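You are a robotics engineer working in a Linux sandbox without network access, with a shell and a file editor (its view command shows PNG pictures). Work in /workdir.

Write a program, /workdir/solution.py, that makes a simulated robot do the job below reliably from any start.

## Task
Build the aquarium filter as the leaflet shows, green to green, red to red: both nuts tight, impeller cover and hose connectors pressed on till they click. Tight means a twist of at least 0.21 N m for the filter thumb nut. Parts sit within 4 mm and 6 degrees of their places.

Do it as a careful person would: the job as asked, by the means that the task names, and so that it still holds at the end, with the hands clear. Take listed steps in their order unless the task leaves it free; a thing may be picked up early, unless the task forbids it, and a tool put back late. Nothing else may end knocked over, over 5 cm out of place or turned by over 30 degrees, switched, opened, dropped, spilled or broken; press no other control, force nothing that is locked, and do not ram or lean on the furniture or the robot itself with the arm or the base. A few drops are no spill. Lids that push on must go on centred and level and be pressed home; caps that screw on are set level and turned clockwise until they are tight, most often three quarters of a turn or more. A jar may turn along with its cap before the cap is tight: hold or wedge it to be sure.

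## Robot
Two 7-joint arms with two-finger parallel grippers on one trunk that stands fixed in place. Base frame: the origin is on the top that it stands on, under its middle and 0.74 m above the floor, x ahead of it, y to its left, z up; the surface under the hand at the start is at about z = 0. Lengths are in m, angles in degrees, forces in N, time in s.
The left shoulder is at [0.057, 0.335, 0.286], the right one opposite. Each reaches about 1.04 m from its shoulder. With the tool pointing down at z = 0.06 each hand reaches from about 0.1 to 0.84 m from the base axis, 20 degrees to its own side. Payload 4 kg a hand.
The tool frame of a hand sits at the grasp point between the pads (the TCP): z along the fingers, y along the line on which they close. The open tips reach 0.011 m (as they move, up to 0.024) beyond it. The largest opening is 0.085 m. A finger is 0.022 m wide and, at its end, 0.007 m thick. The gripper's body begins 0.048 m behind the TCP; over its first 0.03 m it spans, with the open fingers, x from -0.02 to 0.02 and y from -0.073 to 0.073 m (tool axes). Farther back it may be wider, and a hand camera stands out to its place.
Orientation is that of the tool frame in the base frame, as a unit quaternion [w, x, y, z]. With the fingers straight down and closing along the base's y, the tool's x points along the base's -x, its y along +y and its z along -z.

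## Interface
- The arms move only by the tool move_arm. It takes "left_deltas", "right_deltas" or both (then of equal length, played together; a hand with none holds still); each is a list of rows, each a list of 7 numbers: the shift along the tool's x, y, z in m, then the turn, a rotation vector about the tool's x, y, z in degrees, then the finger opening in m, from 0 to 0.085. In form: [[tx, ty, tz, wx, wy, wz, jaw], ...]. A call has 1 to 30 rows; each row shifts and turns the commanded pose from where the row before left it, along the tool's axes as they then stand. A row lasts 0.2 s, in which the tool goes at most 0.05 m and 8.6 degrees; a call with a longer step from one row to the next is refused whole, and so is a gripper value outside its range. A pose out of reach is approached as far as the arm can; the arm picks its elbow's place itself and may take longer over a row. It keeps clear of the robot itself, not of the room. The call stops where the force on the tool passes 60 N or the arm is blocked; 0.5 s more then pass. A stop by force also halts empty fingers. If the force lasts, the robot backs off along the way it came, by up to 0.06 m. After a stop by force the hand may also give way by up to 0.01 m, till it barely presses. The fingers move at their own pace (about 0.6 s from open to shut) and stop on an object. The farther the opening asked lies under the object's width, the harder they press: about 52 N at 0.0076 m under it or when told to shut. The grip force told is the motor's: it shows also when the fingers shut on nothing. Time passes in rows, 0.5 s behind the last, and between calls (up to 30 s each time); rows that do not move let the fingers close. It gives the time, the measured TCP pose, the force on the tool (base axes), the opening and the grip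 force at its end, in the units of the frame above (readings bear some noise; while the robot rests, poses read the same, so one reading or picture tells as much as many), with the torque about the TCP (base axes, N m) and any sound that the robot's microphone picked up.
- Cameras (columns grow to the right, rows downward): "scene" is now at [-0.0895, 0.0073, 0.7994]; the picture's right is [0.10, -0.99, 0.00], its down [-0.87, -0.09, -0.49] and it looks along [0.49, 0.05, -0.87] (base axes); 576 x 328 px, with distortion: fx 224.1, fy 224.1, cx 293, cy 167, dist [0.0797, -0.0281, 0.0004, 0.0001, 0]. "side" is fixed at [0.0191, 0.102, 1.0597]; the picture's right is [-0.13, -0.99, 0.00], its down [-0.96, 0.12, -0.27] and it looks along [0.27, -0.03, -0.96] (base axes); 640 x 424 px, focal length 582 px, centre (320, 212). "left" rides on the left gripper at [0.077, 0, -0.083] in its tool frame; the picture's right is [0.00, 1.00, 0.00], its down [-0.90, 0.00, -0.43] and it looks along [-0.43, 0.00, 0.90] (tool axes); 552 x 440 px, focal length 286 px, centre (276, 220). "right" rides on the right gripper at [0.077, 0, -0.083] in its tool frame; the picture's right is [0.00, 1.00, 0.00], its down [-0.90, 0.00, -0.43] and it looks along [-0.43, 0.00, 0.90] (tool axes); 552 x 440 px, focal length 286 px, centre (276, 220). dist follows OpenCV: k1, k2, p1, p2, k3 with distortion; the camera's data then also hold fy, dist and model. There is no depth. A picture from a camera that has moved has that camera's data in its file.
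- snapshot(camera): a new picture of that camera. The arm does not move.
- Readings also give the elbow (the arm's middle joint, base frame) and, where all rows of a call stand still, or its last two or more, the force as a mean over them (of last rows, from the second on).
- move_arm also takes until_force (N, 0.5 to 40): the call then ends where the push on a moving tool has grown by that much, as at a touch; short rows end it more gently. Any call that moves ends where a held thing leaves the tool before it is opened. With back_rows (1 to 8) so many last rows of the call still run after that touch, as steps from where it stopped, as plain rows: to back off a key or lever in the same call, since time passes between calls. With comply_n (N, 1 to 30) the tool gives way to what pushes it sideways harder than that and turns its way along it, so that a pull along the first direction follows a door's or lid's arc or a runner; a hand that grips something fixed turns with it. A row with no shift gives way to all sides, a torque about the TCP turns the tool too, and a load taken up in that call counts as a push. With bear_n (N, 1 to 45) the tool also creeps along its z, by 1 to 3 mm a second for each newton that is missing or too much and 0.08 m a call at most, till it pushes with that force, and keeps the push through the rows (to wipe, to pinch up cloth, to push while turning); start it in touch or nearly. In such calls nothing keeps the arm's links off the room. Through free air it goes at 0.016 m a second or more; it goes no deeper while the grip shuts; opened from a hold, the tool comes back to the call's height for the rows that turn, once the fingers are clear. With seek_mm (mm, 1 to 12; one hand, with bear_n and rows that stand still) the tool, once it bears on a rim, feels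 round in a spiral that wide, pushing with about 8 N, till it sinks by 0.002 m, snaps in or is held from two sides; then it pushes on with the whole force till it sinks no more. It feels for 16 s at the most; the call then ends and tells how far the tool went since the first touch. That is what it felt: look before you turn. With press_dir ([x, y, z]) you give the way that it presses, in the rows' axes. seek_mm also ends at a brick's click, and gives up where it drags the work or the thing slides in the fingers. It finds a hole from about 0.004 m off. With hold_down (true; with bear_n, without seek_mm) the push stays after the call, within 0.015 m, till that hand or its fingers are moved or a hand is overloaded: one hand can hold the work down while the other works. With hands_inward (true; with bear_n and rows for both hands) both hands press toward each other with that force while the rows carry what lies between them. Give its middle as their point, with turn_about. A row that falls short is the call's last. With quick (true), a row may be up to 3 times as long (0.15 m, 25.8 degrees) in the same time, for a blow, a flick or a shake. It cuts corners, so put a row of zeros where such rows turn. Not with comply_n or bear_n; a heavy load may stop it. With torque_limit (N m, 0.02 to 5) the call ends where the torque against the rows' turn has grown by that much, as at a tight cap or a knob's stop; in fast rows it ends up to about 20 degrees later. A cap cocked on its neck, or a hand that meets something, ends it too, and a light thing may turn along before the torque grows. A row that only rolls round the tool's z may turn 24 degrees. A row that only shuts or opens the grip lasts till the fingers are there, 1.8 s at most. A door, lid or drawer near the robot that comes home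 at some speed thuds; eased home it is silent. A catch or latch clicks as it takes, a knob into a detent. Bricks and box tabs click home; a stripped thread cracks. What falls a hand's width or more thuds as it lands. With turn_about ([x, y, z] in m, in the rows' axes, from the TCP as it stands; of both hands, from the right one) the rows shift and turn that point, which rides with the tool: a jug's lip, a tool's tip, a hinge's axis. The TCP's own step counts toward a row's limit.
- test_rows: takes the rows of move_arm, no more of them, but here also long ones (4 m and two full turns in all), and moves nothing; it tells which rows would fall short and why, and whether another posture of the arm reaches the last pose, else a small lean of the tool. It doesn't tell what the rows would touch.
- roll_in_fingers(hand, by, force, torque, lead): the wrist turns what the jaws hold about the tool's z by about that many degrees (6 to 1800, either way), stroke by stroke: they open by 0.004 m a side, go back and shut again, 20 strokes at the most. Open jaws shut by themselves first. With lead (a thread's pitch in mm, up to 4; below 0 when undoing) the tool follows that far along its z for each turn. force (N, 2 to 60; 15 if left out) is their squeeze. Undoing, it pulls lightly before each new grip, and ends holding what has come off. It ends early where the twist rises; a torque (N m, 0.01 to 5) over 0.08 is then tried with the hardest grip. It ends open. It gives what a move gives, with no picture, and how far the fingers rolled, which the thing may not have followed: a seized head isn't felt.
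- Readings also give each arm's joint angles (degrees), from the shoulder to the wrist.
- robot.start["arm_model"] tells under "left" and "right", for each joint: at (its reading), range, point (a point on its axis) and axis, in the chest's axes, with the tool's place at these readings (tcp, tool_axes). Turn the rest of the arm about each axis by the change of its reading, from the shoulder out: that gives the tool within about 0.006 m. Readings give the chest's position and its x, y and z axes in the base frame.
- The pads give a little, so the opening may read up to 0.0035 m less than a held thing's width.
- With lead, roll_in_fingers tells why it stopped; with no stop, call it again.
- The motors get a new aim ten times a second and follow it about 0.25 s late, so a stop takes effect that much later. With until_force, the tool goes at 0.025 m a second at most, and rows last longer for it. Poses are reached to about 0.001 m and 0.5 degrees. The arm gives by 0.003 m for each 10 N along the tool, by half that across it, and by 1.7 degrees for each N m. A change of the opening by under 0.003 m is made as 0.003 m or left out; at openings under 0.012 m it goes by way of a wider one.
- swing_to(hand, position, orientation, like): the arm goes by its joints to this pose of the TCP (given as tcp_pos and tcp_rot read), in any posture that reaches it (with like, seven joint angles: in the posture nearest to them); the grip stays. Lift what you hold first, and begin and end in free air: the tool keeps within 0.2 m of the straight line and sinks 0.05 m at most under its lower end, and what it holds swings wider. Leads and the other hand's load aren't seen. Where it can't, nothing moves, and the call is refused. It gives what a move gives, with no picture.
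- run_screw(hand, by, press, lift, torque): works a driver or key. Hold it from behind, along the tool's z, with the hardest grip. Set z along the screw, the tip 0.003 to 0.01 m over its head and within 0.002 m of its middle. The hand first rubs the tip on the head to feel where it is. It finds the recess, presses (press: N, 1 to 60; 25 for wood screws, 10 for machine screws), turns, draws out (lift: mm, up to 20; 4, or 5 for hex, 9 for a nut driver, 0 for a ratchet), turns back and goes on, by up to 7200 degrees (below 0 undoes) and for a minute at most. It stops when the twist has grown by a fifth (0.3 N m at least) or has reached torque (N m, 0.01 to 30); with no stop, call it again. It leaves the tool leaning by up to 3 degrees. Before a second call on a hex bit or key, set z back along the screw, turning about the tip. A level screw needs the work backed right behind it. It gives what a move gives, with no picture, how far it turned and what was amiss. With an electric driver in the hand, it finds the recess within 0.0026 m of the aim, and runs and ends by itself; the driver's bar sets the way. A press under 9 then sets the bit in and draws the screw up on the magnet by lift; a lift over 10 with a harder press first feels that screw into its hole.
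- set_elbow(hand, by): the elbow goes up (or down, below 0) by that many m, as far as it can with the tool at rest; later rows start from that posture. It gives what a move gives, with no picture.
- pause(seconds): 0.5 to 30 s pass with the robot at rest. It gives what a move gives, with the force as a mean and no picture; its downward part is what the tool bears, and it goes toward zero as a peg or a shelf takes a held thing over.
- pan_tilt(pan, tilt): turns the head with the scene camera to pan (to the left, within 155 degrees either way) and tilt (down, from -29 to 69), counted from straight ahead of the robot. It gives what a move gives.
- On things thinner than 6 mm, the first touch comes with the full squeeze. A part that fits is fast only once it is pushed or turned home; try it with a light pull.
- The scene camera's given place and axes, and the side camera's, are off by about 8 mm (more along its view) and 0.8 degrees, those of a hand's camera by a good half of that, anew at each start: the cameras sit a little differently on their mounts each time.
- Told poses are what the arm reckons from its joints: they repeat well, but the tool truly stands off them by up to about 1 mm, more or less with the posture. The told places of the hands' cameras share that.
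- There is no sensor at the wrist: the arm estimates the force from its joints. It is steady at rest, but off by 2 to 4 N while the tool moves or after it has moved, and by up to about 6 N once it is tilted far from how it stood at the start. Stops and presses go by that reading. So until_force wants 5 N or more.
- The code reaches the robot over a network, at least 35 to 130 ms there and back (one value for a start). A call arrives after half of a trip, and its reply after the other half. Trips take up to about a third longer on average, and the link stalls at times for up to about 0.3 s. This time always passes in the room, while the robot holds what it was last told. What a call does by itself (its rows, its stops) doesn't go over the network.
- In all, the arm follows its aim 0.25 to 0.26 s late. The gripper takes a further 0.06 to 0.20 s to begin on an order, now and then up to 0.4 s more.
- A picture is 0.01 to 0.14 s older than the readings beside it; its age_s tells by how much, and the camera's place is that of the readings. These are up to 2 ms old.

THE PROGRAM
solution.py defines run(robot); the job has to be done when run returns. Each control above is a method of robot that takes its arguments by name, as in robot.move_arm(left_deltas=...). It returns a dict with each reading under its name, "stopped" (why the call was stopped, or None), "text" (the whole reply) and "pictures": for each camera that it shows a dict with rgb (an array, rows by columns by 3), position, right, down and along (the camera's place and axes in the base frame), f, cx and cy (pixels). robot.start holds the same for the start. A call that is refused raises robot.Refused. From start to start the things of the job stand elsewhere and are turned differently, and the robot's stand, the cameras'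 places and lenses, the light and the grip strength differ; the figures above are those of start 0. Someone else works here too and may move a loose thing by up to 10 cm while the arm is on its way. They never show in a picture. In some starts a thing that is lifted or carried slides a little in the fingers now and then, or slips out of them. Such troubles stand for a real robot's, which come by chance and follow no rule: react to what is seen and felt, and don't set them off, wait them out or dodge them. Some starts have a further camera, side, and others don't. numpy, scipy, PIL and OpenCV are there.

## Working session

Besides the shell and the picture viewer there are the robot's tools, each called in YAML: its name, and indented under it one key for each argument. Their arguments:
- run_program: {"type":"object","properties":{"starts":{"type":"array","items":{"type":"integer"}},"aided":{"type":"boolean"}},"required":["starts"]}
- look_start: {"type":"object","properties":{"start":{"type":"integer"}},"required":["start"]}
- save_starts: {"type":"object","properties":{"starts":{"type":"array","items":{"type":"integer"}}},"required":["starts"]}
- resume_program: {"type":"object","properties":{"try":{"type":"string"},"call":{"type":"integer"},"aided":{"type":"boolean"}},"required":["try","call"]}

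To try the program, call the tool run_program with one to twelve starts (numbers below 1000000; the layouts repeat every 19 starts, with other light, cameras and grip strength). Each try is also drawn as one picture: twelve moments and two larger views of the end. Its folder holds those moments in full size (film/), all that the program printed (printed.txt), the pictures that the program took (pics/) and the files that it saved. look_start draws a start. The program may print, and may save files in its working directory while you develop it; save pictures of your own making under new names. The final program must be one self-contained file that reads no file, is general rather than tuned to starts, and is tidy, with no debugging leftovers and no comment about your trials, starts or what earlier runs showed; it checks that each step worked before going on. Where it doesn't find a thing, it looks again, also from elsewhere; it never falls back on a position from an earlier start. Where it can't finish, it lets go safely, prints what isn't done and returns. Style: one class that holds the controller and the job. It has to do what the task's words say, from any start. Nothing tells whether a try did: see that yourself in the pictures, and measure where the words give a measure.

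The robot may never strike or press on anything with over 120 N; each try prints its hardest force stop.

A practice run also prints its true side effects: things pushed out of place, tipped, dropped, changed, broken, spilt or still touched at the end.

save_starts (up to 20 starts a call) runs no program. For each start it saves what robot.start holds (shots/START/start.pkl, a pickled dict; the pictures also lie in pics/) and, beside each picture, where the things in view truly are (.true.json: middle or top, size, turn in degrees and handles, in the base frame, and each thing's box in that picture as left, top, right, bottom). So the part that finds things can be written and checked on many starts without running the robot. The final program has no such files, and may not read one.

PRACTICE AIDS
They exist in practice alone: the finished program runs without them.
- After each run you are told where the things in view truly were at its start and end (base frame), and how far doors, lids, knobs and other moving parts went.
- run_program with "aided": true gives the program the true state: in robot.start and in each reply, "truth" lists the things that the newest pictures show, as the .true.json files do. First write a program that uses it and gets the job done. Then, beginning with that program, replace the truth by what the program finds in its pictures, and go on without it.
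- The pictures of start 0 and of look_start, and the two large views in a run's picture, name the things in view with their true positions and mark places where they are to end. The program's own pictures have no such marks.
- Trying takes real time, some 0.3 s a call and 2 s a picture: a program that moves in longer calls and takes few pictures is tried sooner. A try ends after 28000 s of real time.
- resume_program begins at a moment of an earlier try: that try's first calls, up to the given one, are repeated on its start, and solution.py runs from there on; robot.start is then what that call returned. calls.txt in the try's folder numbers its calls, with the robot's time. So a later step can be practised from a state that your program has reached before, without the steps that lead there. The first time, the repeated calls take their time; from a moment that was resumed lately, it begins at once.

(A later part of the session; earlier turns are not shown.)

View /workdir/view/a.png

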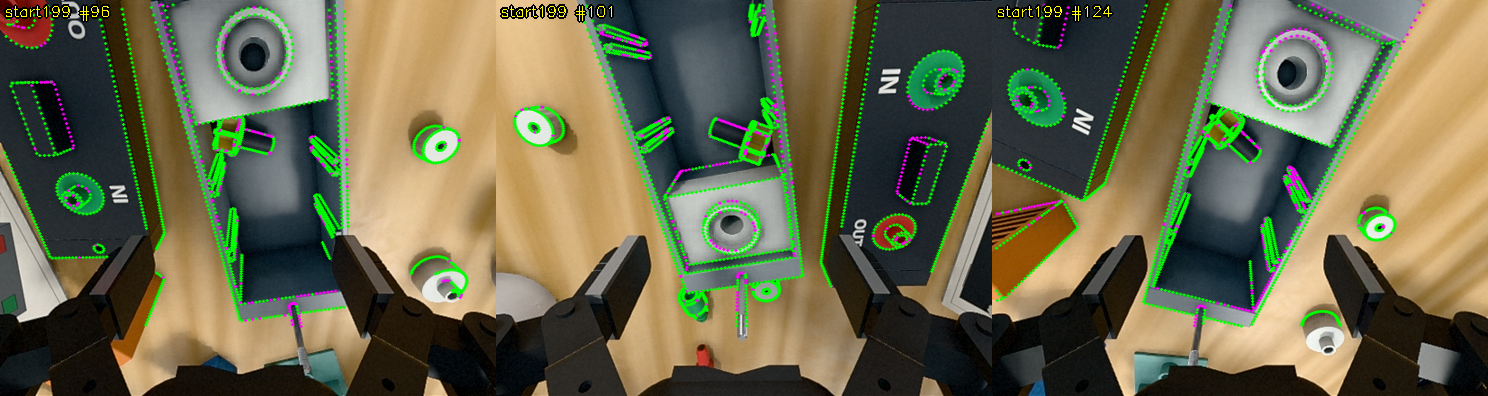

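```bash
cd /workdir && wc -l src/* dev/* && cat src/i_job.py
```

```text
   226 src/a_geometry.py
    80 src/b_models.py
   137 src/c_fit.py
   339 src/d_find.py
    67 src/e_arm.py
   269 src/f_parts.py
   295 src/g_builder.py
   178 src/h_seeing.py
   563 src/i_job.py
     4 src/z_run.py
    54 dev/base.py
    37 dev/collect.py
    11 dev/collect2.py
    44 dev/drop.py
    40 dev/drop2.py
    29 dev/drop3.py
   147 dev/exp1.py
    23 dev/exp2.py
    16 dev/exp3.py
    25 dev/exp4.py
    10 dev/exp5.py
    22 dev/exp6.py
    28 dev/exp7.py
     1 dev/model.py
    10 dev/resume.py
    84 dev/trace.py
  2739 total

    # ------------------------------------------------------------ choosing grips and places

    def picks(self, part, frame, grips_to_try):
        """For each hand and grip, the easiest way to take a part that lies at this pose."""
        ways, level = [], turn(Z, heading(frame[2])) if part.sort.round and abs(frame[2, 2]) < 0.9 else LEVEL
        for hand, grip in itertools.product(HANDS, grips_to_try):
            frames = [frame @ twin for twin in part.sort.twins]
            tools = [frame @ grip.frame] if grip.rough else [twin @ level @ grip.frame for twin in frames]
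            tools = [backed(tool, max(0, MM - lowest(gripper(grip.width), tool))) for tool in tools]
            for gap, tight in ((min(OPEN, grip.width + 0.018), 0), (min(OPEN, grip.width + 0.008), 4)):
                cost, k = self.easiest(hand, tools, gap, part)
                if k is not None:
                    cost += tight + grip.lean / 15 * grip.fits + 200 * grip.drop + 0.5 * (hand != self.hand)
                    ways.append(Record(cost=cost, part=part, hand=hand, grip=grip, gap=gap, twin=part.sort.twins[k],
                                       hold=inverse(tools[k]) @ frames[k], score=0, slid=0, sure=not grip.rough,
                                       entered=False, setbacks=0))
                    break
        return sorted(ways, key=lambda way: way.cost)

    def placing(self, way, frames):
        """Cost and number of the pose at which a held part is easiest to let go."""
        tools = [frame @ inverse(way.hold) for frame in frames]
        return self.easiest(way.hand, tools, min(OPEN, way.grip.width + 0.007), way.part)

    def seating(self, way, seat):
        """Cost of putting a part in with this hold, and its seat turned the easiest way."""
        seats = [seat @ twin for twin in way.part.sort.upright]
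        cost, k = self.placing(way, [self.filter.frame @ raised(turned, way.grip.drop or 0.002) for turned in seats])
        return (cost, seats[k]) if way.grip.fits and k is not None else (np.inf, None)

    def direct_way(self, part, frame, seat):
        """The easiest way to take a part so that it can go straight into the filter, if there is one."""
        ways = self.picks(part, frame, [grip for grip in part.sort.grips if grip.fits])
        costs = [way.cost + self.seating(way, seat)[0] for way in ways]
        return ways[np.argmin(costs)] if np.isfinite(costs).any() else None

    def free_spots(self, part):
        """Places on the table with room round them: the roomiest and nearest first, those close to the robot last."""
        balls = self.obstacles(part)
        room = (cdist(self.spots, balls[::3, :2]) - balls[::3, 3]).min(1) - min(part.sort.size, 0.045)
        worth = (np.minimum(room, 0.08) - 0.1 * np.linalg.norm(self.spots - part.frame[:2, 3], axis=1)
                 + 0.4 * np.minimum(self.spots[:, 0], 0.24))
        chosen = []
        for k in np.argsort(-worth):
            if room[k] > 0.01 and all(np.linalg.norm(self.spots[k] - spot) > 0.05 for spot in chosen + self.shunned):
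                chosen.append(self.spots[k])
        return chosen[:25]

    def roomy(self, part, frames):
        """Those of the poses at which a part keeps clear of everything else."""
        rooms = clearance(part.sort.form, frames, self.obstacles(part))
        return [frame for frame, room in zip(frames, rooms) if room > 0.008]

    def any_place(self):
        """A free pose on the table for the held part, lying as it lay when it was taken."""
        part, held = self.load.part, self.load.taken @ self.load.hold
        lie = pose(*-carry(held, part.sort.middle)[:2], -carry(held, part.sort.skin)[:, 2].min()) @ held
        for spot in self.free_spots(part):
            frames = self.roomy(part, [pose(*spot) @ turn(Z, yaw) @ lie for yaw in ALL_ROUND])
            k = self.placing(self.load, [raised(frame, 0.01) for frame in frames])[1]
            if k is not None:
                return frames[k]
        raise RuntimeError(f'there is no place to set the {part.name} down')

    def stopover(self, ways, seat):
        """One of the ways, and a pose on the table from which the part can go in, or else can be stood up."""
        part, ways = ways[0].part, [way for way in ways if way.cost < ways[0].cost + 7]
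        righting = [grip for grip in part.sort.grips if points_down(grip.frame)]

        def laid(way, rest):
            level = turn(Z, 90 - heading(way.hold[1])) if part.sort.round else LEVEL
            tools = [rest @ twin @ level @ inverse(way.hold) for twin in part.sort.twins]
            return [tool @ way.hold for tool in tools if points_down(tool) and lowest(gripper(way.gap, True), tool) > 0][:1]

        def leads_on(frame):
            ways_up = self.picks(part, frame, righting) if frame[2, 2] < 0.9 else []
            return any(way.cost < 4 and laid(way, LEVEL) for way in ways_up) or self.direct_way(part, frame, seat)

        spots = self.free_spots(part)
        for rest in part.sort.rests[:1 if part.frame[2, 2] > 0.9 else None]:
            lies = [(way, lie) for way in ways for lie in laid(way, rest)][:4]
            for spot, (way, lie) in itertools.product(spots, lies):
                frames = self.roomy(part, [pose(*spot) @ turn(Z, yaw) @ lie for yaw in ALL_ROUND])
                for _ in range(1 if rest[2, 2] > 0.9 else 6):
                    cost, k = self.placing(way, [raised(frame, 0.003) for frame in frames])
                    if cost > 5:
                        break
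                    if leads_on(frames[k]):
                        return way, frames[k]
                    del frames[k]
        return None, None

    # ------------------------------------------------------------ taking and leaving

    def grasp(self, way):
        """Goes down to a part by sight and closes on it. For one that lies flat, the fingertips first feel for the table."""
        part, grip = way.part, way.grip
        part.frame = part.frame @ way.twin

        def goal(height):
            return backed(part.frame @ inverse(way.hold), height)

        self.jaw[way.hand] = way.gap
        self.travel(way.hand, goal(0))
        for height, shift in ((0.07, 0.003), (0.025, 0.0012)):
            self.move(goal(height))
            self.track(part, self.look(), shift)
        self.move(goal(0.022))
        met = self.feel(goal(0), 0.004, 8)
        part.lost = met and gap_between(self.tool(), goal(0))[0] > 0.003
        self.expect(not part.lost, f'the fingers met something over the {part.name}')
        if balls_on(part)[:, 2].max() < 0.01:
            self.feel(raised(self.aim, -0.01), MM, 6)
            way.hold = inverse(self.tool()) @ part.frame
        self.set_jaw(grip.width - grip.squeeze)
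        self.load, way.taken = way, self.aim
        self.expect(self.grasps(), f'the fingers missed the {part.name}')

    def pick(self, way):
        """Takes a part and lifts it. One that slides far in the fingers meanwhile is put back."""
        self.grasp(way)
        way.entered = bool(self.glide(raised(self.aim, 0.03), 0.005, until_force=7 if way.part.sort.round else 15))
        self.expect(not way.entered, f'the {way.part.name} does not come up')
        if way.sure:
            self.check_load(self.look())
        if way.slid > 0.013:
            self.glide(raised(self.aim, way.slid - 0.03), MM, until_force=6)
            self.let_go()
            raise RuntimeError(f'the {way.part.name} slides in the fingers')

    def let_go(self):
        """Opens the fingers just clear of the part and draws them up off it."""
        load, self.load = self.load, None
        load.part.frame = self.tool() @ load.hold
        self.set_jaw(max(self.felt('finger_gap'), load.grip.width) + 0.007)
        self.move(raised(self.aim, 0.03), 0.01)
        self.jaw[self.hand] = OPEN
        self.move(raised(self.aim, 0.03))

    def set_down(self, frame=None):
        """Puts the held part on the table, at a pose or on any free place.

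        Where its hold is in doubt, the hand feels its way. Such a part is then looked for, and so is a grid, which may topple.
        """
        load, frame = self.load, self.any_place() if frame is None else frame
        self.shunned.append(frame[:2, 3])
        self.travel(load.hand, frame @ inverse(load.hold))
        if load.sure:
            self.move(raised(frame, 0.04) @ inverse(load.hold))
            self.check_load(self.look())
            self.move(raised(frame, 0.005) @ inverse(load.hold), 0.01)
        depth = 0.009 if load.sure else lowest(gripper(self.felt('finger_gap')), self.aim) - 0.002
        self.glide(raised(self.aim, -depth), MM if load.sure else 0.003, until_force=6)
        self.let_go()
        load.part.frame, load.part.lost, load.part.vague = frame, not load.sure, load.part.name == 'grid'
        self.find(load.part)

    # ------------------------------------------------------------ putting in

    def over(self, seat, height):
        """Tool pose that holds the part at a height over its seat."""
        return self.filter.frame @ raised(seat, height) @ inverse(self.load.hold)

    def height_over(self, seat):
        return (inverse(self.filter.frame @ seat) @ self.tool() @ self.load.hold)[2, 3]

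    def line_up(self, seat):
        """Brings the part close over its seat, going by pictures that show both."""
        entry, planned = self.load.part.sort.entry, self.over(seat, 0)
        self.travel(self.load.hand, planned)
        for height in (0.035, 0.009, 0.009, 0.009, 0.009):
            if gap_between(planned, self.over(seat, 0))[1] > 35:
                break
            self.move(self.over(seat, entry + height))
            view = self.look()
            self.check_load(view)
            self.track(self.filter, view, 0.002 if height > 0.01 else 0.001)
            shift, turned = gap_between(self.aim, self.over(seat, entry + height))
            if height < 0.01 and shift < 0.0015 and turned < 1.2:
                return self.move(self.over(seat, entry + 0.005))
        raise RuntimeError(f'the {self.load.part.name} does not keep still')

    def lower(self, seat, height, pace, force):
        """Lowers the part to a height over its seat, or till it meets something; tells whether it did."""
        way = self.height_over(seat) - height
        return way > 0 and self.feel(raised(self.aim, -way), pace, force)

    def wriggle(self, depth=0.002):
        """Feels for the way on where the part has caught, till it sinks by the depth; a soft one is taken out instead.

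        Dragging swivels most parts in the fingers, so they are set down anew along a spiral, and only the lid is then dragged.
        """
        part, caught, edge = self.load.part, self.aim, self.aim[2, 3]
        self.expect(part.sort.form is not FOAM, f'the {part.name} catches')
        for count in range(2, 50):
            aside = 0.36 * MM * math.sqrt(count) * turn(Z, 137.5 * count)[:2, 0]
            self.move(pose(*aside) @ at_height(caught, edge + 0.004))
            self.feel(raised(self.aim, -0.01), MM, 5)
            if self.tool()[2, 3] < edge - depth:
                return
            if part.name in SNAP_ON:
                edge = max(edge, self.tool()[2, 3])
        if part.name == 'lid':
            self.move(raised(caught, 0.002))
            self.bear(8, -Z, seek_mm=3.5)
            self.glide(raised(self.aim, -0.004), MM, until_force=5)
        self.expect(self.tool()[2, 3] < edge - depth, f'the {part.name} catches')

    def enter(self, seat):
        """Gets the part past the mouth of its seat."""
        part, self.load.entered = self.load.part, True
        self.lower(seat, part.sort.entry - 0.007, MM, 6)
        short = self.height_over(seat) - (part.sort.entry - 0.003)
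        if short > 0:
            self.wriggle(min(0.002, short + MM))
        part.rolled = 0

    def slide_in(self, seat):
        """Lowers a loose part to its seat, or as near to it as the hand can go."""
        part, drop = self.load.part, self.load.grip.drop
        for _ in range(3):
            if self.lower(seat, max(drop, 0.005), 0.003, 9) and self.height_over(seat) > max(drop, 0.005) + 0.003:
                self.wriggle()
        self.lower(seat, drop or -0.002, 0.0008, 6)
        self.expect(self.height_over(seat) < 0.3 * part.sort.entry, f'the {part.name} sticks')

    def press_home(self, seat):
        """Presses harder and harder, holding the part straight over its seat, till it clicks or is all the way down."""
        part = self.load.part
        self.lower(seat, -0.002, MM, 6)
        axis = self.over(seat, 0)[:2, 3]
        centre = axis + np.clip(self.tool()[:2, 3] - axis, -MM, MM)
        for force in (10, 15, 20, 25, 30, 35, 40, 45, 45):
            if not part.fast:
                self.bear(force, self.push_line(), np.clip(centre - self.tool()[:2, 3], -MM, MM))
        part.fast |= self.height_over(seat) < 0.0015
        self.ease()
        self.expect(part.fast, f'the {part.name} does not click')

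    def roll(self, by, torque):
        stopped = self.call('roll_in_fingers', hand=self.hand, by=by, force=15, torque=torque, lead=math.copysign(PITCH, by))
        self.aims[self.hand], self.jaw[self.hand] = self.tool(), self.felt('finger_gap')
        self.load.part.rolled += math.copysign(self.reading['fingers rolled'], by)
        return stopped

    def screw_tight(self, seat):
        """Keeps the fingers centred on the stud and turns the nut till it is tight. One that binds early is undone."""
        nut, grip = self.load.part, self.load.grip
        self.set_jaw(grip.width + 0.008)
        height, stopped = max(0, self.height_over(seat)), None
        self.load.hold = inverse(grip.frame)
        for _ in range(6):
            nut.frame = self.aim @ self.load.hold
            self.move(self.over(self.standing_in(nut, seat)[1], height * np.clip(1 - nut.rolled / THREAD, 0, 1) + MM))
            if stopped:
                break
            stopped = self.roll(1800, TIGHT)
        twisted = 'torque' in str(stopped)
        nut.fast = twisted and nut.rolled > 0.8 * THREAD
        if not nut.fast:
            while twisted and nut.rolled > -180 and not self.roll(-900, 2 * TIGHT):
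                pass
            self.set_jaw(grip.width - grip.squeeze)
            raise RuntimeError('the nut does not run down')

    def standing_in(self, part, seat):
        """How far a part's middle is from its place in the filter, and the seat turned as the part now stands."""
        sits = inverse(self.filter.frame) @ part.frame
        off = carry(sits, part.sort.middle) - carry(seat, part.sort.middle)
        return off, pose(*seat[:3, 3]) @ turn(Z, heading(sits[:3, 0]))

    def started(self, part, seat):
        """Whether a part that was let go already stands in the mouth of its seat."""
        off = self.standing_in(part, seat)[0]
        return math.hypot(*off[:2]) < 0.005 and off[2] < part.sort.entry - 0.0015 and abs(part.frame[2, 2]) > 0.98

    def confirm(self, part, seat, leeway):
        """Looks whether a loose part sits in its place, by the leeway too high at most."""
        view = self.look()
        self.track(self.filter, view, 0.002)
        found = in_seat(part.sort, self.filter.frame @ seat, self.sight(view, part))
        part.lost = found is None
        self.expect(found, f'the {part.name} is not in its place')
        part.frame = found.frame
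        off = self.standing_in(part, seat)[0]
        self.expect(math.hypot(*off[:2]) < 0.0035 and off[2] < leeway and angle(part.frame[:3, 2], Z) < 5,
                    f'the {part.name} is not home')

    # ------------------------------------------------------------ the job

    def cramp(self, frame):
        """How awkward it is to get a hand straight down to the seats of the round parts, with the case at this pose."""
        costs = []
        for name, x, z in LEAFLET:
            sort = KINDS[name]
            if sort.round:
                goals = [frame @ pose(x * MM, 0, z * MM) @ twin @ sort.grips[0].frame for twin in sort.upright]
                costs.append(min(self.easiest(hand, goals, OPEN / 2, self.filter)[0] for hand in HANDS))
        return max(costs)

    def slide_case(self, rank):
        """Slides the case a little way, once and while it is empty, to a pose that ranks lower; tells whether it did."""
        if self.slid or sum(part.name == 'grid' for part in self.parts) < 2:
            return False
        frames = [pose(*turn(Z, way)[:2, 0] * shift) @ self.filter.frame @ turn(Z, yaw)
                  for way in ALL_ROUND for shift in (0.015, 0.04) for yaw in (0, -12, 12)]
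        frames = [frame for frame in self.roomy(self.filter, frames) if rank(frame) < rank(self.filter.frame) - 0.005]
        ways = self.picks(self.filter, self.filter.frame, self.filter.sort.grips)
        for frame, way in itertools.product(sorted(frames, key=rank)[:8], ways):
            if self.placing(way, [frame])[0] < 6 and self.cramp(frame) < 6:
                self.grasp(way)
                self.move(at_height(frame @ inverse(way.hold), self.aim[2, 3]), 0.002)
                self.slid = True
                self.let_go()
                self.track(self.filter, self.look(), 0.003)
                return True
        return False

    def turn_head(self, part):
        """Turns the mast's plate off a part close by, if nothing stands in its sweep; tells whether it did."""
        (pan, tilt), place = self.reading['head pan, tilt'], part.frame[:2, 3]
        goal = float(np.clip(heading(place) - math.copysign(90, place[1]), -80, 80))
        if np.linalg.norm(place) > 0.16 or abs(goal - pan) < 10:
            return False
        sweep = np.concatenate([mast(turned) for turned in np.linspace(pan, goal, 10)])
        sweep, things = sweep[abs(sweep[:, 2] - 0.1) < MM], self.things()
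        if (cdist(things[:, :3], sweep[:, :3]) - sweep[:, 3]).min() < 0:
            return False
        self.call('pan_tilt', pan=goal, tilt=min(tilt, 60))
        return True

    def any_way(self, part, limit):
        """The easiest way to take a part just to move it, if there is one that costs less than the limit."""
        ways = self.picks(part, part.frame, part.sort.grips)
        if not ways or ways[0].cost > AWKWARD:
            ways += self.picks(part, part.frame, rough_grips(part, 0.03))
        if not ways and limit > AWKWARD:
            ways = self.picks(part, part.frame, rough_grips(part, 0.013))
        return min((way for way in ways if way.cost < limit), key=lambda way: way.cost, default=None)

    def move_aside(self, part, limit=np.inf):
        """Puts a part on another, free place; tells whether a hand could take it."""
        way = self.any_way(part, limit)
        if way:
            self.shunned.append(part.frame[:2, 3])
            self.pick(way)
            self.set_down()
        return bool(way)

    def blockers(self, part):
        """The fewest of a part's nearest neighbours that have to go before a hand can take it with ease."""
        parts = self.parts
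        near = sorted((other for other in self.standing(part) if other.name not in ('case', 'stand', 'grid')),
                      key=lambda other: apart(other, part))[:3]
        for group in [*([other] for other in near), near]:
            self.parts = [other for other in parts if all(other is not gone for gone in group)]
            way, self.parts = self.any_way(part, AWKWARD), parts
            if way:
                return group
        return []

    def draw_out(self, part):
        """Draws a part a little way toward more room, with the shut fingers on its top; tells whether a hand could."""
        points = carry(part.frame, part.sort.skin)
        top = points[points[:, 2] > points[:, 2].max() - 0.002].mean(0)
        shift = toward_room(top, self.obstacles(part))
        if np.linalg.norm(shift) < 0.004 or not self.table[map_cells(top + 2 * shift)]:
            return False
        for lean, ahead in itertools.product((0, 25, 50), (0, 0.005, 0.01)):
            touch = pose(*top + ahead * shift / np.linalg.norm(shift))
            tools = [grip.frame for grip in grips(0, 0, 0, [lean], range(0, 360, 15), base=touch)]
            (_, k), hand = min(((self.easiest(hand, tools, 0, part), hand) for hand in HANDS), key=lambda way: way[0][0])
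            if k is not None:
                self.jaw[hand], part.vague = 0.0, True
                self.travel(hand, tools[k])
                self.move(raised(tools[k], 0.015))
                self.feel(raised(tools[k], -0.006), MM, 5)
                self.glide(raised(self.aim, -0.002))
                self.glide(pose(*shift) @ self.aim, 0.003, until_force=12)
                self.move(raised(self.aim, 0.08))
                self.set_jaw(OPEN)
                return True
        return False

    def make_way(self, part):
        """Frees a part that its grips hardly get at, by moving the mast's plate, what stands by it, or the part itself."""
        def nearness(frame):
            return -min(0.09, apart(Record(sort=self.filter.sort, frame=frame), part))

        freed = (self.turn_head(part) or self.move_aside(part, AWKWARD) or any(map(self.move_aside, self.blockers(part)))
                 or self.slide_case(nearness) or self.move_aside(part) or self.draw_out(part))
        part.vague |= not freed
        self.expect(freed, f'no hand can take the {part.name}')

    def shut_in(self, part):
        """Whether no hand could take a part once the filter is closed."""
        closed = with_part(self.filter.sort, KINDS['lid'], pose(z=RIM))
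        parts, self.parts = self.parts, [Record(sort=closed, frame=self.filter.frame, lost=False)]
        takeable = any(way.cost < AWKWARD for grip in part.sort.grips for way in self.picks(part, part.frame, [grip]))
        self.parts = parts
        return not takeable

    def make_room(self):
        """Brings all seats of the case within the hands' reach, and the last parts away from close by it."""
        self.find(self.filter)
        if self.cramp(self.filter.frame) > 6:
            self.slide_case(self.cramp)
        for part in [part for part in self.parts if part.name in ('nut', 'red connector', 'green connector')]:
            for _ in range(4):
                if self.load:
                    self.set_down()
                self.find(part)
                if not self.shut_in(part):
                    break
                self.make_way(part)

    def fetch(self, part, seat):
        """Gets the part into a hand so that it can go in, by way of the table if need be; gives its turned seat."""
        for _ in range(7):
            self.find(self.filter)
            if self.load:
                turned = self.seating(self.load, seat)[1]
                if turned is not None:
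                    return turned
                self.set_down(self.stopover([self.load], seat)[1])
            self.find(part)
            way = self.direct_way(part, part.frame, seat)
            if way and (way.cost < 2 * AWKWARD or part.name == 'grid'):
                self.pick(way)
                continue
            ways = self.picks(part, part.frame, part.sort.grips)
            way, frame = self.stopover(ways, seat) if ways and ways[0].cost < 2 * AWKWARD else (None, None)
            if way:
                self.pick(way)
                self.set_down(frame)
            else:
                self.make_way(part)
        raise RuntimeError(f'the {part.name} cannot be taken so that it goes in')

    def take_again(self, way, seat):
        """Takes hold of a part that already stands in its seat, and brings a foam over the middle; gives the turned seat."""
        self.grasp(way)
        way.entered = True
        self.track(self.filter, self.look(), 0.002)
        seat = self.standing_in(way.part, seat)[1]
        if way.part.sort.form is FOAM:
            self.move(raised(self.aim, 0.01), 0.002)
            self.move(self.over(seat, 0.01))
        return seat

    def bring(self, part, seat):
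        """Has the part held in the mouth of its seat; gives the seat, turned to suit the hold."""
        if self.load and self.load.part is not part:
            self.set_down()
        self.find(self.filter)
        if not self.load:
            self.find(part)
            way = self.started(part, seat) and self.direct_way(part, part.frame, seat)
            if way:
                return self.take_again(way, seat)
        seat = self.fetch(part, seat)
        self.line_up(seat)
        self.enter(seat)
        return seat

    def put_in(self, part, seat):
        """Puts a part in and checks it: by its click, by its twist, or by touch and sight."""
        seat = self.bring(part, seat)
        finish = self.press_home if part.name in SNAP_ON else self.screw_tight if part.name == 'nut' else self.slide_in
        finish(seat)
        bottomed = self.height_over(seat) < 0.003 and self.felt('finger_force') > 10
        self.let_go()
        if not part.fast:
            self.confirm(part, seat, 0.007 if bottomed else 0.0035)

    def install(self, part, seat):
        """Adds a part to the filter. A foam has play in its chamber and is set anew till it stands in the middle."""
        part.seat = seat
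        if not part.fast:
            self.put_in(part, seat)
        for _ in range(3):
            if part.sort.form is FOAM and abs(self.standing_in(part, seat)[0][0]) > 0.0016:
                self.put_in(part, seat)
        off, turned = self.standing_in(part, seat)
        self.parts = [other for other in self.parts if other is not part]
        self.tried, self.barred, self.shunned = [], [], []
        self.filter.sort = with_part(self.filter.sort, part.sort, seat if part.fast else pose(*off[:2]) @ turned)

    def get_clear(self):
        """After a setback, sorts out what is still in the hand and backs off. What is held fast is let go."""
        self.call('pause', seconds=1.0)
        self.aims[self.hand] = self.tool()
        self.ease()
        load = self.held
        if load and not load.part.fast and not self.grasps():
            load.part.frame, load.part.lost, self.load = self.tool() @ load.hold, True, None
        elif load and load.entered:
            load.entered = False
            if load.part.fast or self.glide(raised(self.aim, load.part.sort.entry + 0.01), 0.002, until_force=6):
                self.let_go()
        if not self.held:
            self.glide(at_height(self.aim, max(self.aim[2, 3], TRAVEL_HEIGHT)), 0.015)
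            self.set_jaw(OPEN)

    def recover(self, thorough):
        """Gets clear, puts down a part whose hold is in doubt or keeps failing, and looks what has changed."""
        self.get_clear()
        if self.load:
            self.load.setbacks += 1
            if self.load.setbacks > 2 or not self.load.sure:
                self.set_down()
        elif thorough:
            for part in self.parts:
                part.lost |= part.seat is not None and not part.fast
            self.survey()
        elif self.cameras.keys() == set(HANDS):
            self.look_round(self.aim[:3, 3])
        for part in self.missing():
            self.find(part)

    def persist(self, step, *arguments, tries=TRIES):
        """Tries a step till it has worked; tells whether it did."""
        for attempt in range(tries):
            try:
                if self.setback:
                    self.recover(thorough=attempt % 4 == 3)
                step(*arguments)
            except (RuntimeError, self.robot.Refused) as trouble:
                self.setback = trouble
            else:
                self.setback = None
                return True
        return False

    def get_ready(self):
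        for self.hand in HANDS:
            self.glide(at_height(self.aim, SURVEY_HEIGHT))
        self.survey()

    def build(self):
        todo = list(LEAFLET)
        if self.persist(self.get_ready):
            self.persist(self.make_room, tries=4)
            for name, x, z in LEAFLET:
                part = min((part for part in self.parts if part.name == name), key=lambda part: part.lost)
                if not self.persist(self.install, part, pose(x * MM, 0, z * MM)):
                    break
                todo.pop(0)
        if todo:
            print(f'Stopped: {self.setback}. Not fitted: {", ".join(name for name, _, _ in todo)}.')
        self.finish()

    def finish(self):
        """Sets down what is still held and takes the hand away."""
        try:
            if self.load:
                self.get_clear()
            if self.load:
                self.set_down()
            self.glide(raised(self.aim, 0.08))
        except (RuntimeError, self.robot.Refused) as trouble:
            print(f'The hand could not be cleared: {trouble}.')
```

```bash
cd /workdir; cat dev/drop3.py; cat dev/resume.py
```

```text
Run 021 (aided 103,106,108,99,95,97): 5/6 finished; 106 (layout 11, impeller by mast) fingers missed 9x. tools/ov.sh 021 = overview.
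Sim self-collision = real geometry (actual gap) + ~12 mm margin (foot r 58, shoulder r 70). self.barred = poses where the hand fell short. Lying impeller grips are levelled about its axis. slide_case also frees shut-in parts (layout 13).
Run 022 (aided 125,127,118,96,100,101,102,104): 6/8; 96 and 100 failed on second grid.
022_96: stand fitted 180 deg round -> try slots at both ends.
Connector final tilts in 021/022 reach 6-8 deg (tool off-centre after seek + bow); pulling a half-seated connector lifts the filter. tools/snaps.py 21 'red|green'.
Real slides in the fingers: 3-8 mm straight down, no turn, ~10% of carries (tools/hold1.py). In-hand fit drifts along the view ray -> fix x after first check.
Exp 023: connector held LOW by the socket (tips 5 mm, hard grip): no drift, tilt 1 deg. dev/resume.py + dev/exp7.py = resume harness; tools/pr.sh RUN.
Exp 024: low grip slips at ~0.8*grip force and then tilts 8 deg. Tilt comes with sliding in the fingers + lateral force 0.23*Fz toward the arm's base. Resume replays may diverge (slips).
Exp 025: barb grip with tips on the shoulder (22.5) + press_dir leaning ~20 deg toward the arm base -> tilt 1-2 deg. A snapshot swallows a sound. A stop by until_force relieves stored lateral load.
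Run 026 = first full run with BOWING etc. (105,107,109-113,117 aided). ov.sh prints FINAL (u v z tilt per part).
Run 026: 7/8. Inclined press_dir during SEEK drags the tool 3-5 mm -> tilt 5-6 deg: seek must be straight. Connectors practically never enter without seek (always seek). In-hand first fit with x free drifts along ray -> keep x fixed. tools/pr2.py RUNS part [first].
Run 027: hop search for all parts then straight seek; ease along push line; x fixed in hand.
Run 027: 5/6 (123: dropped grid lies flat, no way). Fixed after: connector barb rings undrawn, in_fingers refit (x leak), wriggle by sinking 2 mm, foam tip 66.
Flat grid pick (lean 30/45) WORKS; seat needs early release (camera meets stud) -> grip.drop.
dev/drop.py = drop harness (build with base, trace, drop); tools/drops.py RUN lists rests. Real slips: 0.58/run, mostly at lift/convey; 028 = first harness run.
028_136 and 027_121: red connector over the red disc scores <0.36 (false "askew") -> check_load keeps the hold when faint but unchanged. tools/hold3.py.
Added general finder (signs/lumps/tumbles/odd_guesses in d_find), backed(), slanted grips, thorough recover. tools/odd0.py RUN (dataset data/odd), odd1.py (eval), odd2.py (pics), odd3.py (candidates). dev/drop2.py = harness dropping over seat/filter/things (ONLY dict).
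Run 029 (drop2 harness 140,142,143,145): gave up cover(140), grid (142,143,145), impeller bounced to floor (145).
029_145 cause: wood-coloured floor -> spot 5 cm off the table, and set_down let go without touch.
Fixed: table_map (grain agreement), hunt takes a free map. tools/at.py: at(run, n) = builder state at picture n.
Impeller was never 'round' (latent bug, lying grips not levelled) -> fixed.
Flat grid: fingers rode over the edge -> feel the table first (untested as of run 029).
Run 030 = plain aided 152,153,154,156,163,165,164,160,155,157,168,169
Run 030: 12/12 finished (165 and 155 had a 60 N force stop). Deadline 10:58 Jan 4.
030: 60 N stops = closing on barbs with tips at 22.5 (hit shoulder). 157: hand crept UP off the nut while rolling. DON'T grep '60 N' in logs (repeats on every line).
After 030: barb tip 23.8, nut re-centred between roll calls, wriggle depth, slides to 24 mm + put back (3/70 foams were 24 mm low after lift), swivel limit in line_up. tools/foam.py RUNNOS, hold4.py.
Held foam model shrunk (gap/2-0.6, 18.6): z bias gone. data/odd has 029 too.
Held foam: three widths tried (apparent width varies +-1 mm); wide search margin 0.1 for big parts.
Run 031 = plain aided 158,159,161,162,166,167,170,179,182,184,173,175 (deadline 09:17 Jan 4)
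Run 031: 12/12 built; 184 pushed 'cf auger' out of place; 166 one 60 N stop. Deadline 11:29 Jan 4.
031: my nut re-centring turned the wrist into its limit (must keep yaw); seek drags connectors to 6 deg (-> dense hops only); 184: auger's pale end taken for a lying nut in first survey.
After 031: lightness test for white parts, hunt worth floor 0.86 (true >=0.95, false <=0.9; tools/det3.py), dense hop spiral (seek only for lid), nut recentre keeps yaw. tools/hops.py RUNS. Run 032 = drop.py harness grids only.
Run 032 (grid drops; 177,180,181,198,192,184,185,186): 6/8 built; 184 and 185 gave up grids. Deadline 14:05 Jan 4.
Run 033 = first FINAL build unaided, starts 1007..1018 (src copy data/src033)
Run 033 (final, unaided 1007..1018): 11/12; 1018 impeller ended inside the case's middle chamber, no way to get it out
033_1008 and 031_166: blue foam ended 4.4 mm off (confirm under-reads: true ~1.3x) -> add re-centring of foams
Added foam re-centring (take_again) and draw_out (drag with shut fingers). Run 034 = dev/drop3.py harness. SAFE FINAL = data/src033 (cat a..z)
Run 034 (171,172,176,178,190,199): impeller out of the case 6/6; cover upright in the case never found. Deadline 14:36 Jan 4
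# test harness: drops impeller and cover into the case, sets the foams off centre
import random
class Drop(Dev):
    def line_up(self, seat):
        L = self.load; r = self.rng
        if L.part.name not in ('impeller', 'cover') or hasattr(L.part, 'once'): return super().line_up(seat)
        L.part.once = 1
        for _ in range(20):
            p = carry(self.filter.frame, [r.choice([r.uniform(-0.078, -0.05), r.uniform(0, 0.018), r.uniform(0, 0.018)]), r.uniform(-0.017, 0.017), 0])
            goal = self.over(seat, L.part.sort.entry + 0.02); goal = pose(*(p - carry(goal @ L.hold, L.part.sort.middle))[:2]) @ goal
            if self.convey(goal): break
        jaw = self.jaw[self.hand]; self.set_jaw(L.grip.width + 0.008); self.call('pause', seconds=0.5)
        log('DROP', L.part.name, '#%d' % self.robot.n, '->', (self.tool()[:3, 3] * 1e3).round().tolist()); self.glide(raised(self.aim, 0.03)); self.set_jaw(jaw)
        raise RuntimeError('the held thing left the tool')
    def slide_in(self, seat):
        p = self.load.part
        if p.sort.form is FOAM and not hasattr(p, 'once'):
            p.once = 1; d = self.rng.uniform(0.0025, 0.004) * (self.rng.choice([-1, 1]) if p.name == 'blue foam' else 1)
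            self.lower(seat, 0.015, 0.003, 9); self.glide(pose(*d * self.filter.frame[:2, 0]) @ self.aim); log('DROP offset', p.name, round(d / MM, 1))
        super().slide_in(seat)
    def draw_out(self, part):
        log('pick DRAW', part.name, (carry(inverse(self.filter.frame) @ part.frame, part.sort.middle) / MM).round(), 'tilt %.0f' % angle(part.frame[:3, 2], Z), '#%d' % self.robot.n, 'cpu %.0f' % time.process_time()); return super().draw_out(part)
def run(robot):
    d = Drop(Spy(robot)); d.robot.dev = d; d.rng = random.Random(int(robot.start['pictures']['scene']['rgb'].sum()))
    try: d.build()
    except Exception: log(traceback.format_exc()); print(traceback.format_exc()[-500:])
    d.robot.snapshot(camera=d.hand); d.robot.snapshot(camera='scene')
    log('FINAL', ' '.join('%s(%.1f %.1f %.1f t%.0f)' % (k[0][:5], *v[:4]) for k, v in d.robot.inside.items()))
    log('END', d.setbacks); print(len(d.setbacks), 'setbacks'); d.dump()
def resumed(robot, run, case, done, frames, cls=None):
    st = pickle.load(open('/workdir/runs/%s/state.pkl' % run, 'rb')); robot.start['arm_model'] = st['start']['arm_model']
    d = (cls or Dev)(Spy(robot)); d.robot.dev = d; d.cameras, d.clutter, d.spots = st['cameras'], st['clutter'], st['spots']
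    d.filter.frame, d.filter.lost = pose(case[0] * MM, case[1] * MM) @ turn(Z, case[2]), False
    for name, x, z in LEAFLET[:done]:
        d.filter.sort = with_part(d.filter.sort, KINDS[name], pose(x * MM, 0, z * MM)); k = next(i for i, p in enumerate(d.parts) if p.name == name); del d.parts[k]
    for name, frame in frames:
        p = next(p for p in d.parts if p.name == name and p.lost); p.frame, p.lost = frame, False
    return d
def mm(x, y, z=0, yaw=0, tilt=0): return pose(x * MM, y * MM, z * MM) @ turn(Z, yaw) @ turn(Y, tilt)
```

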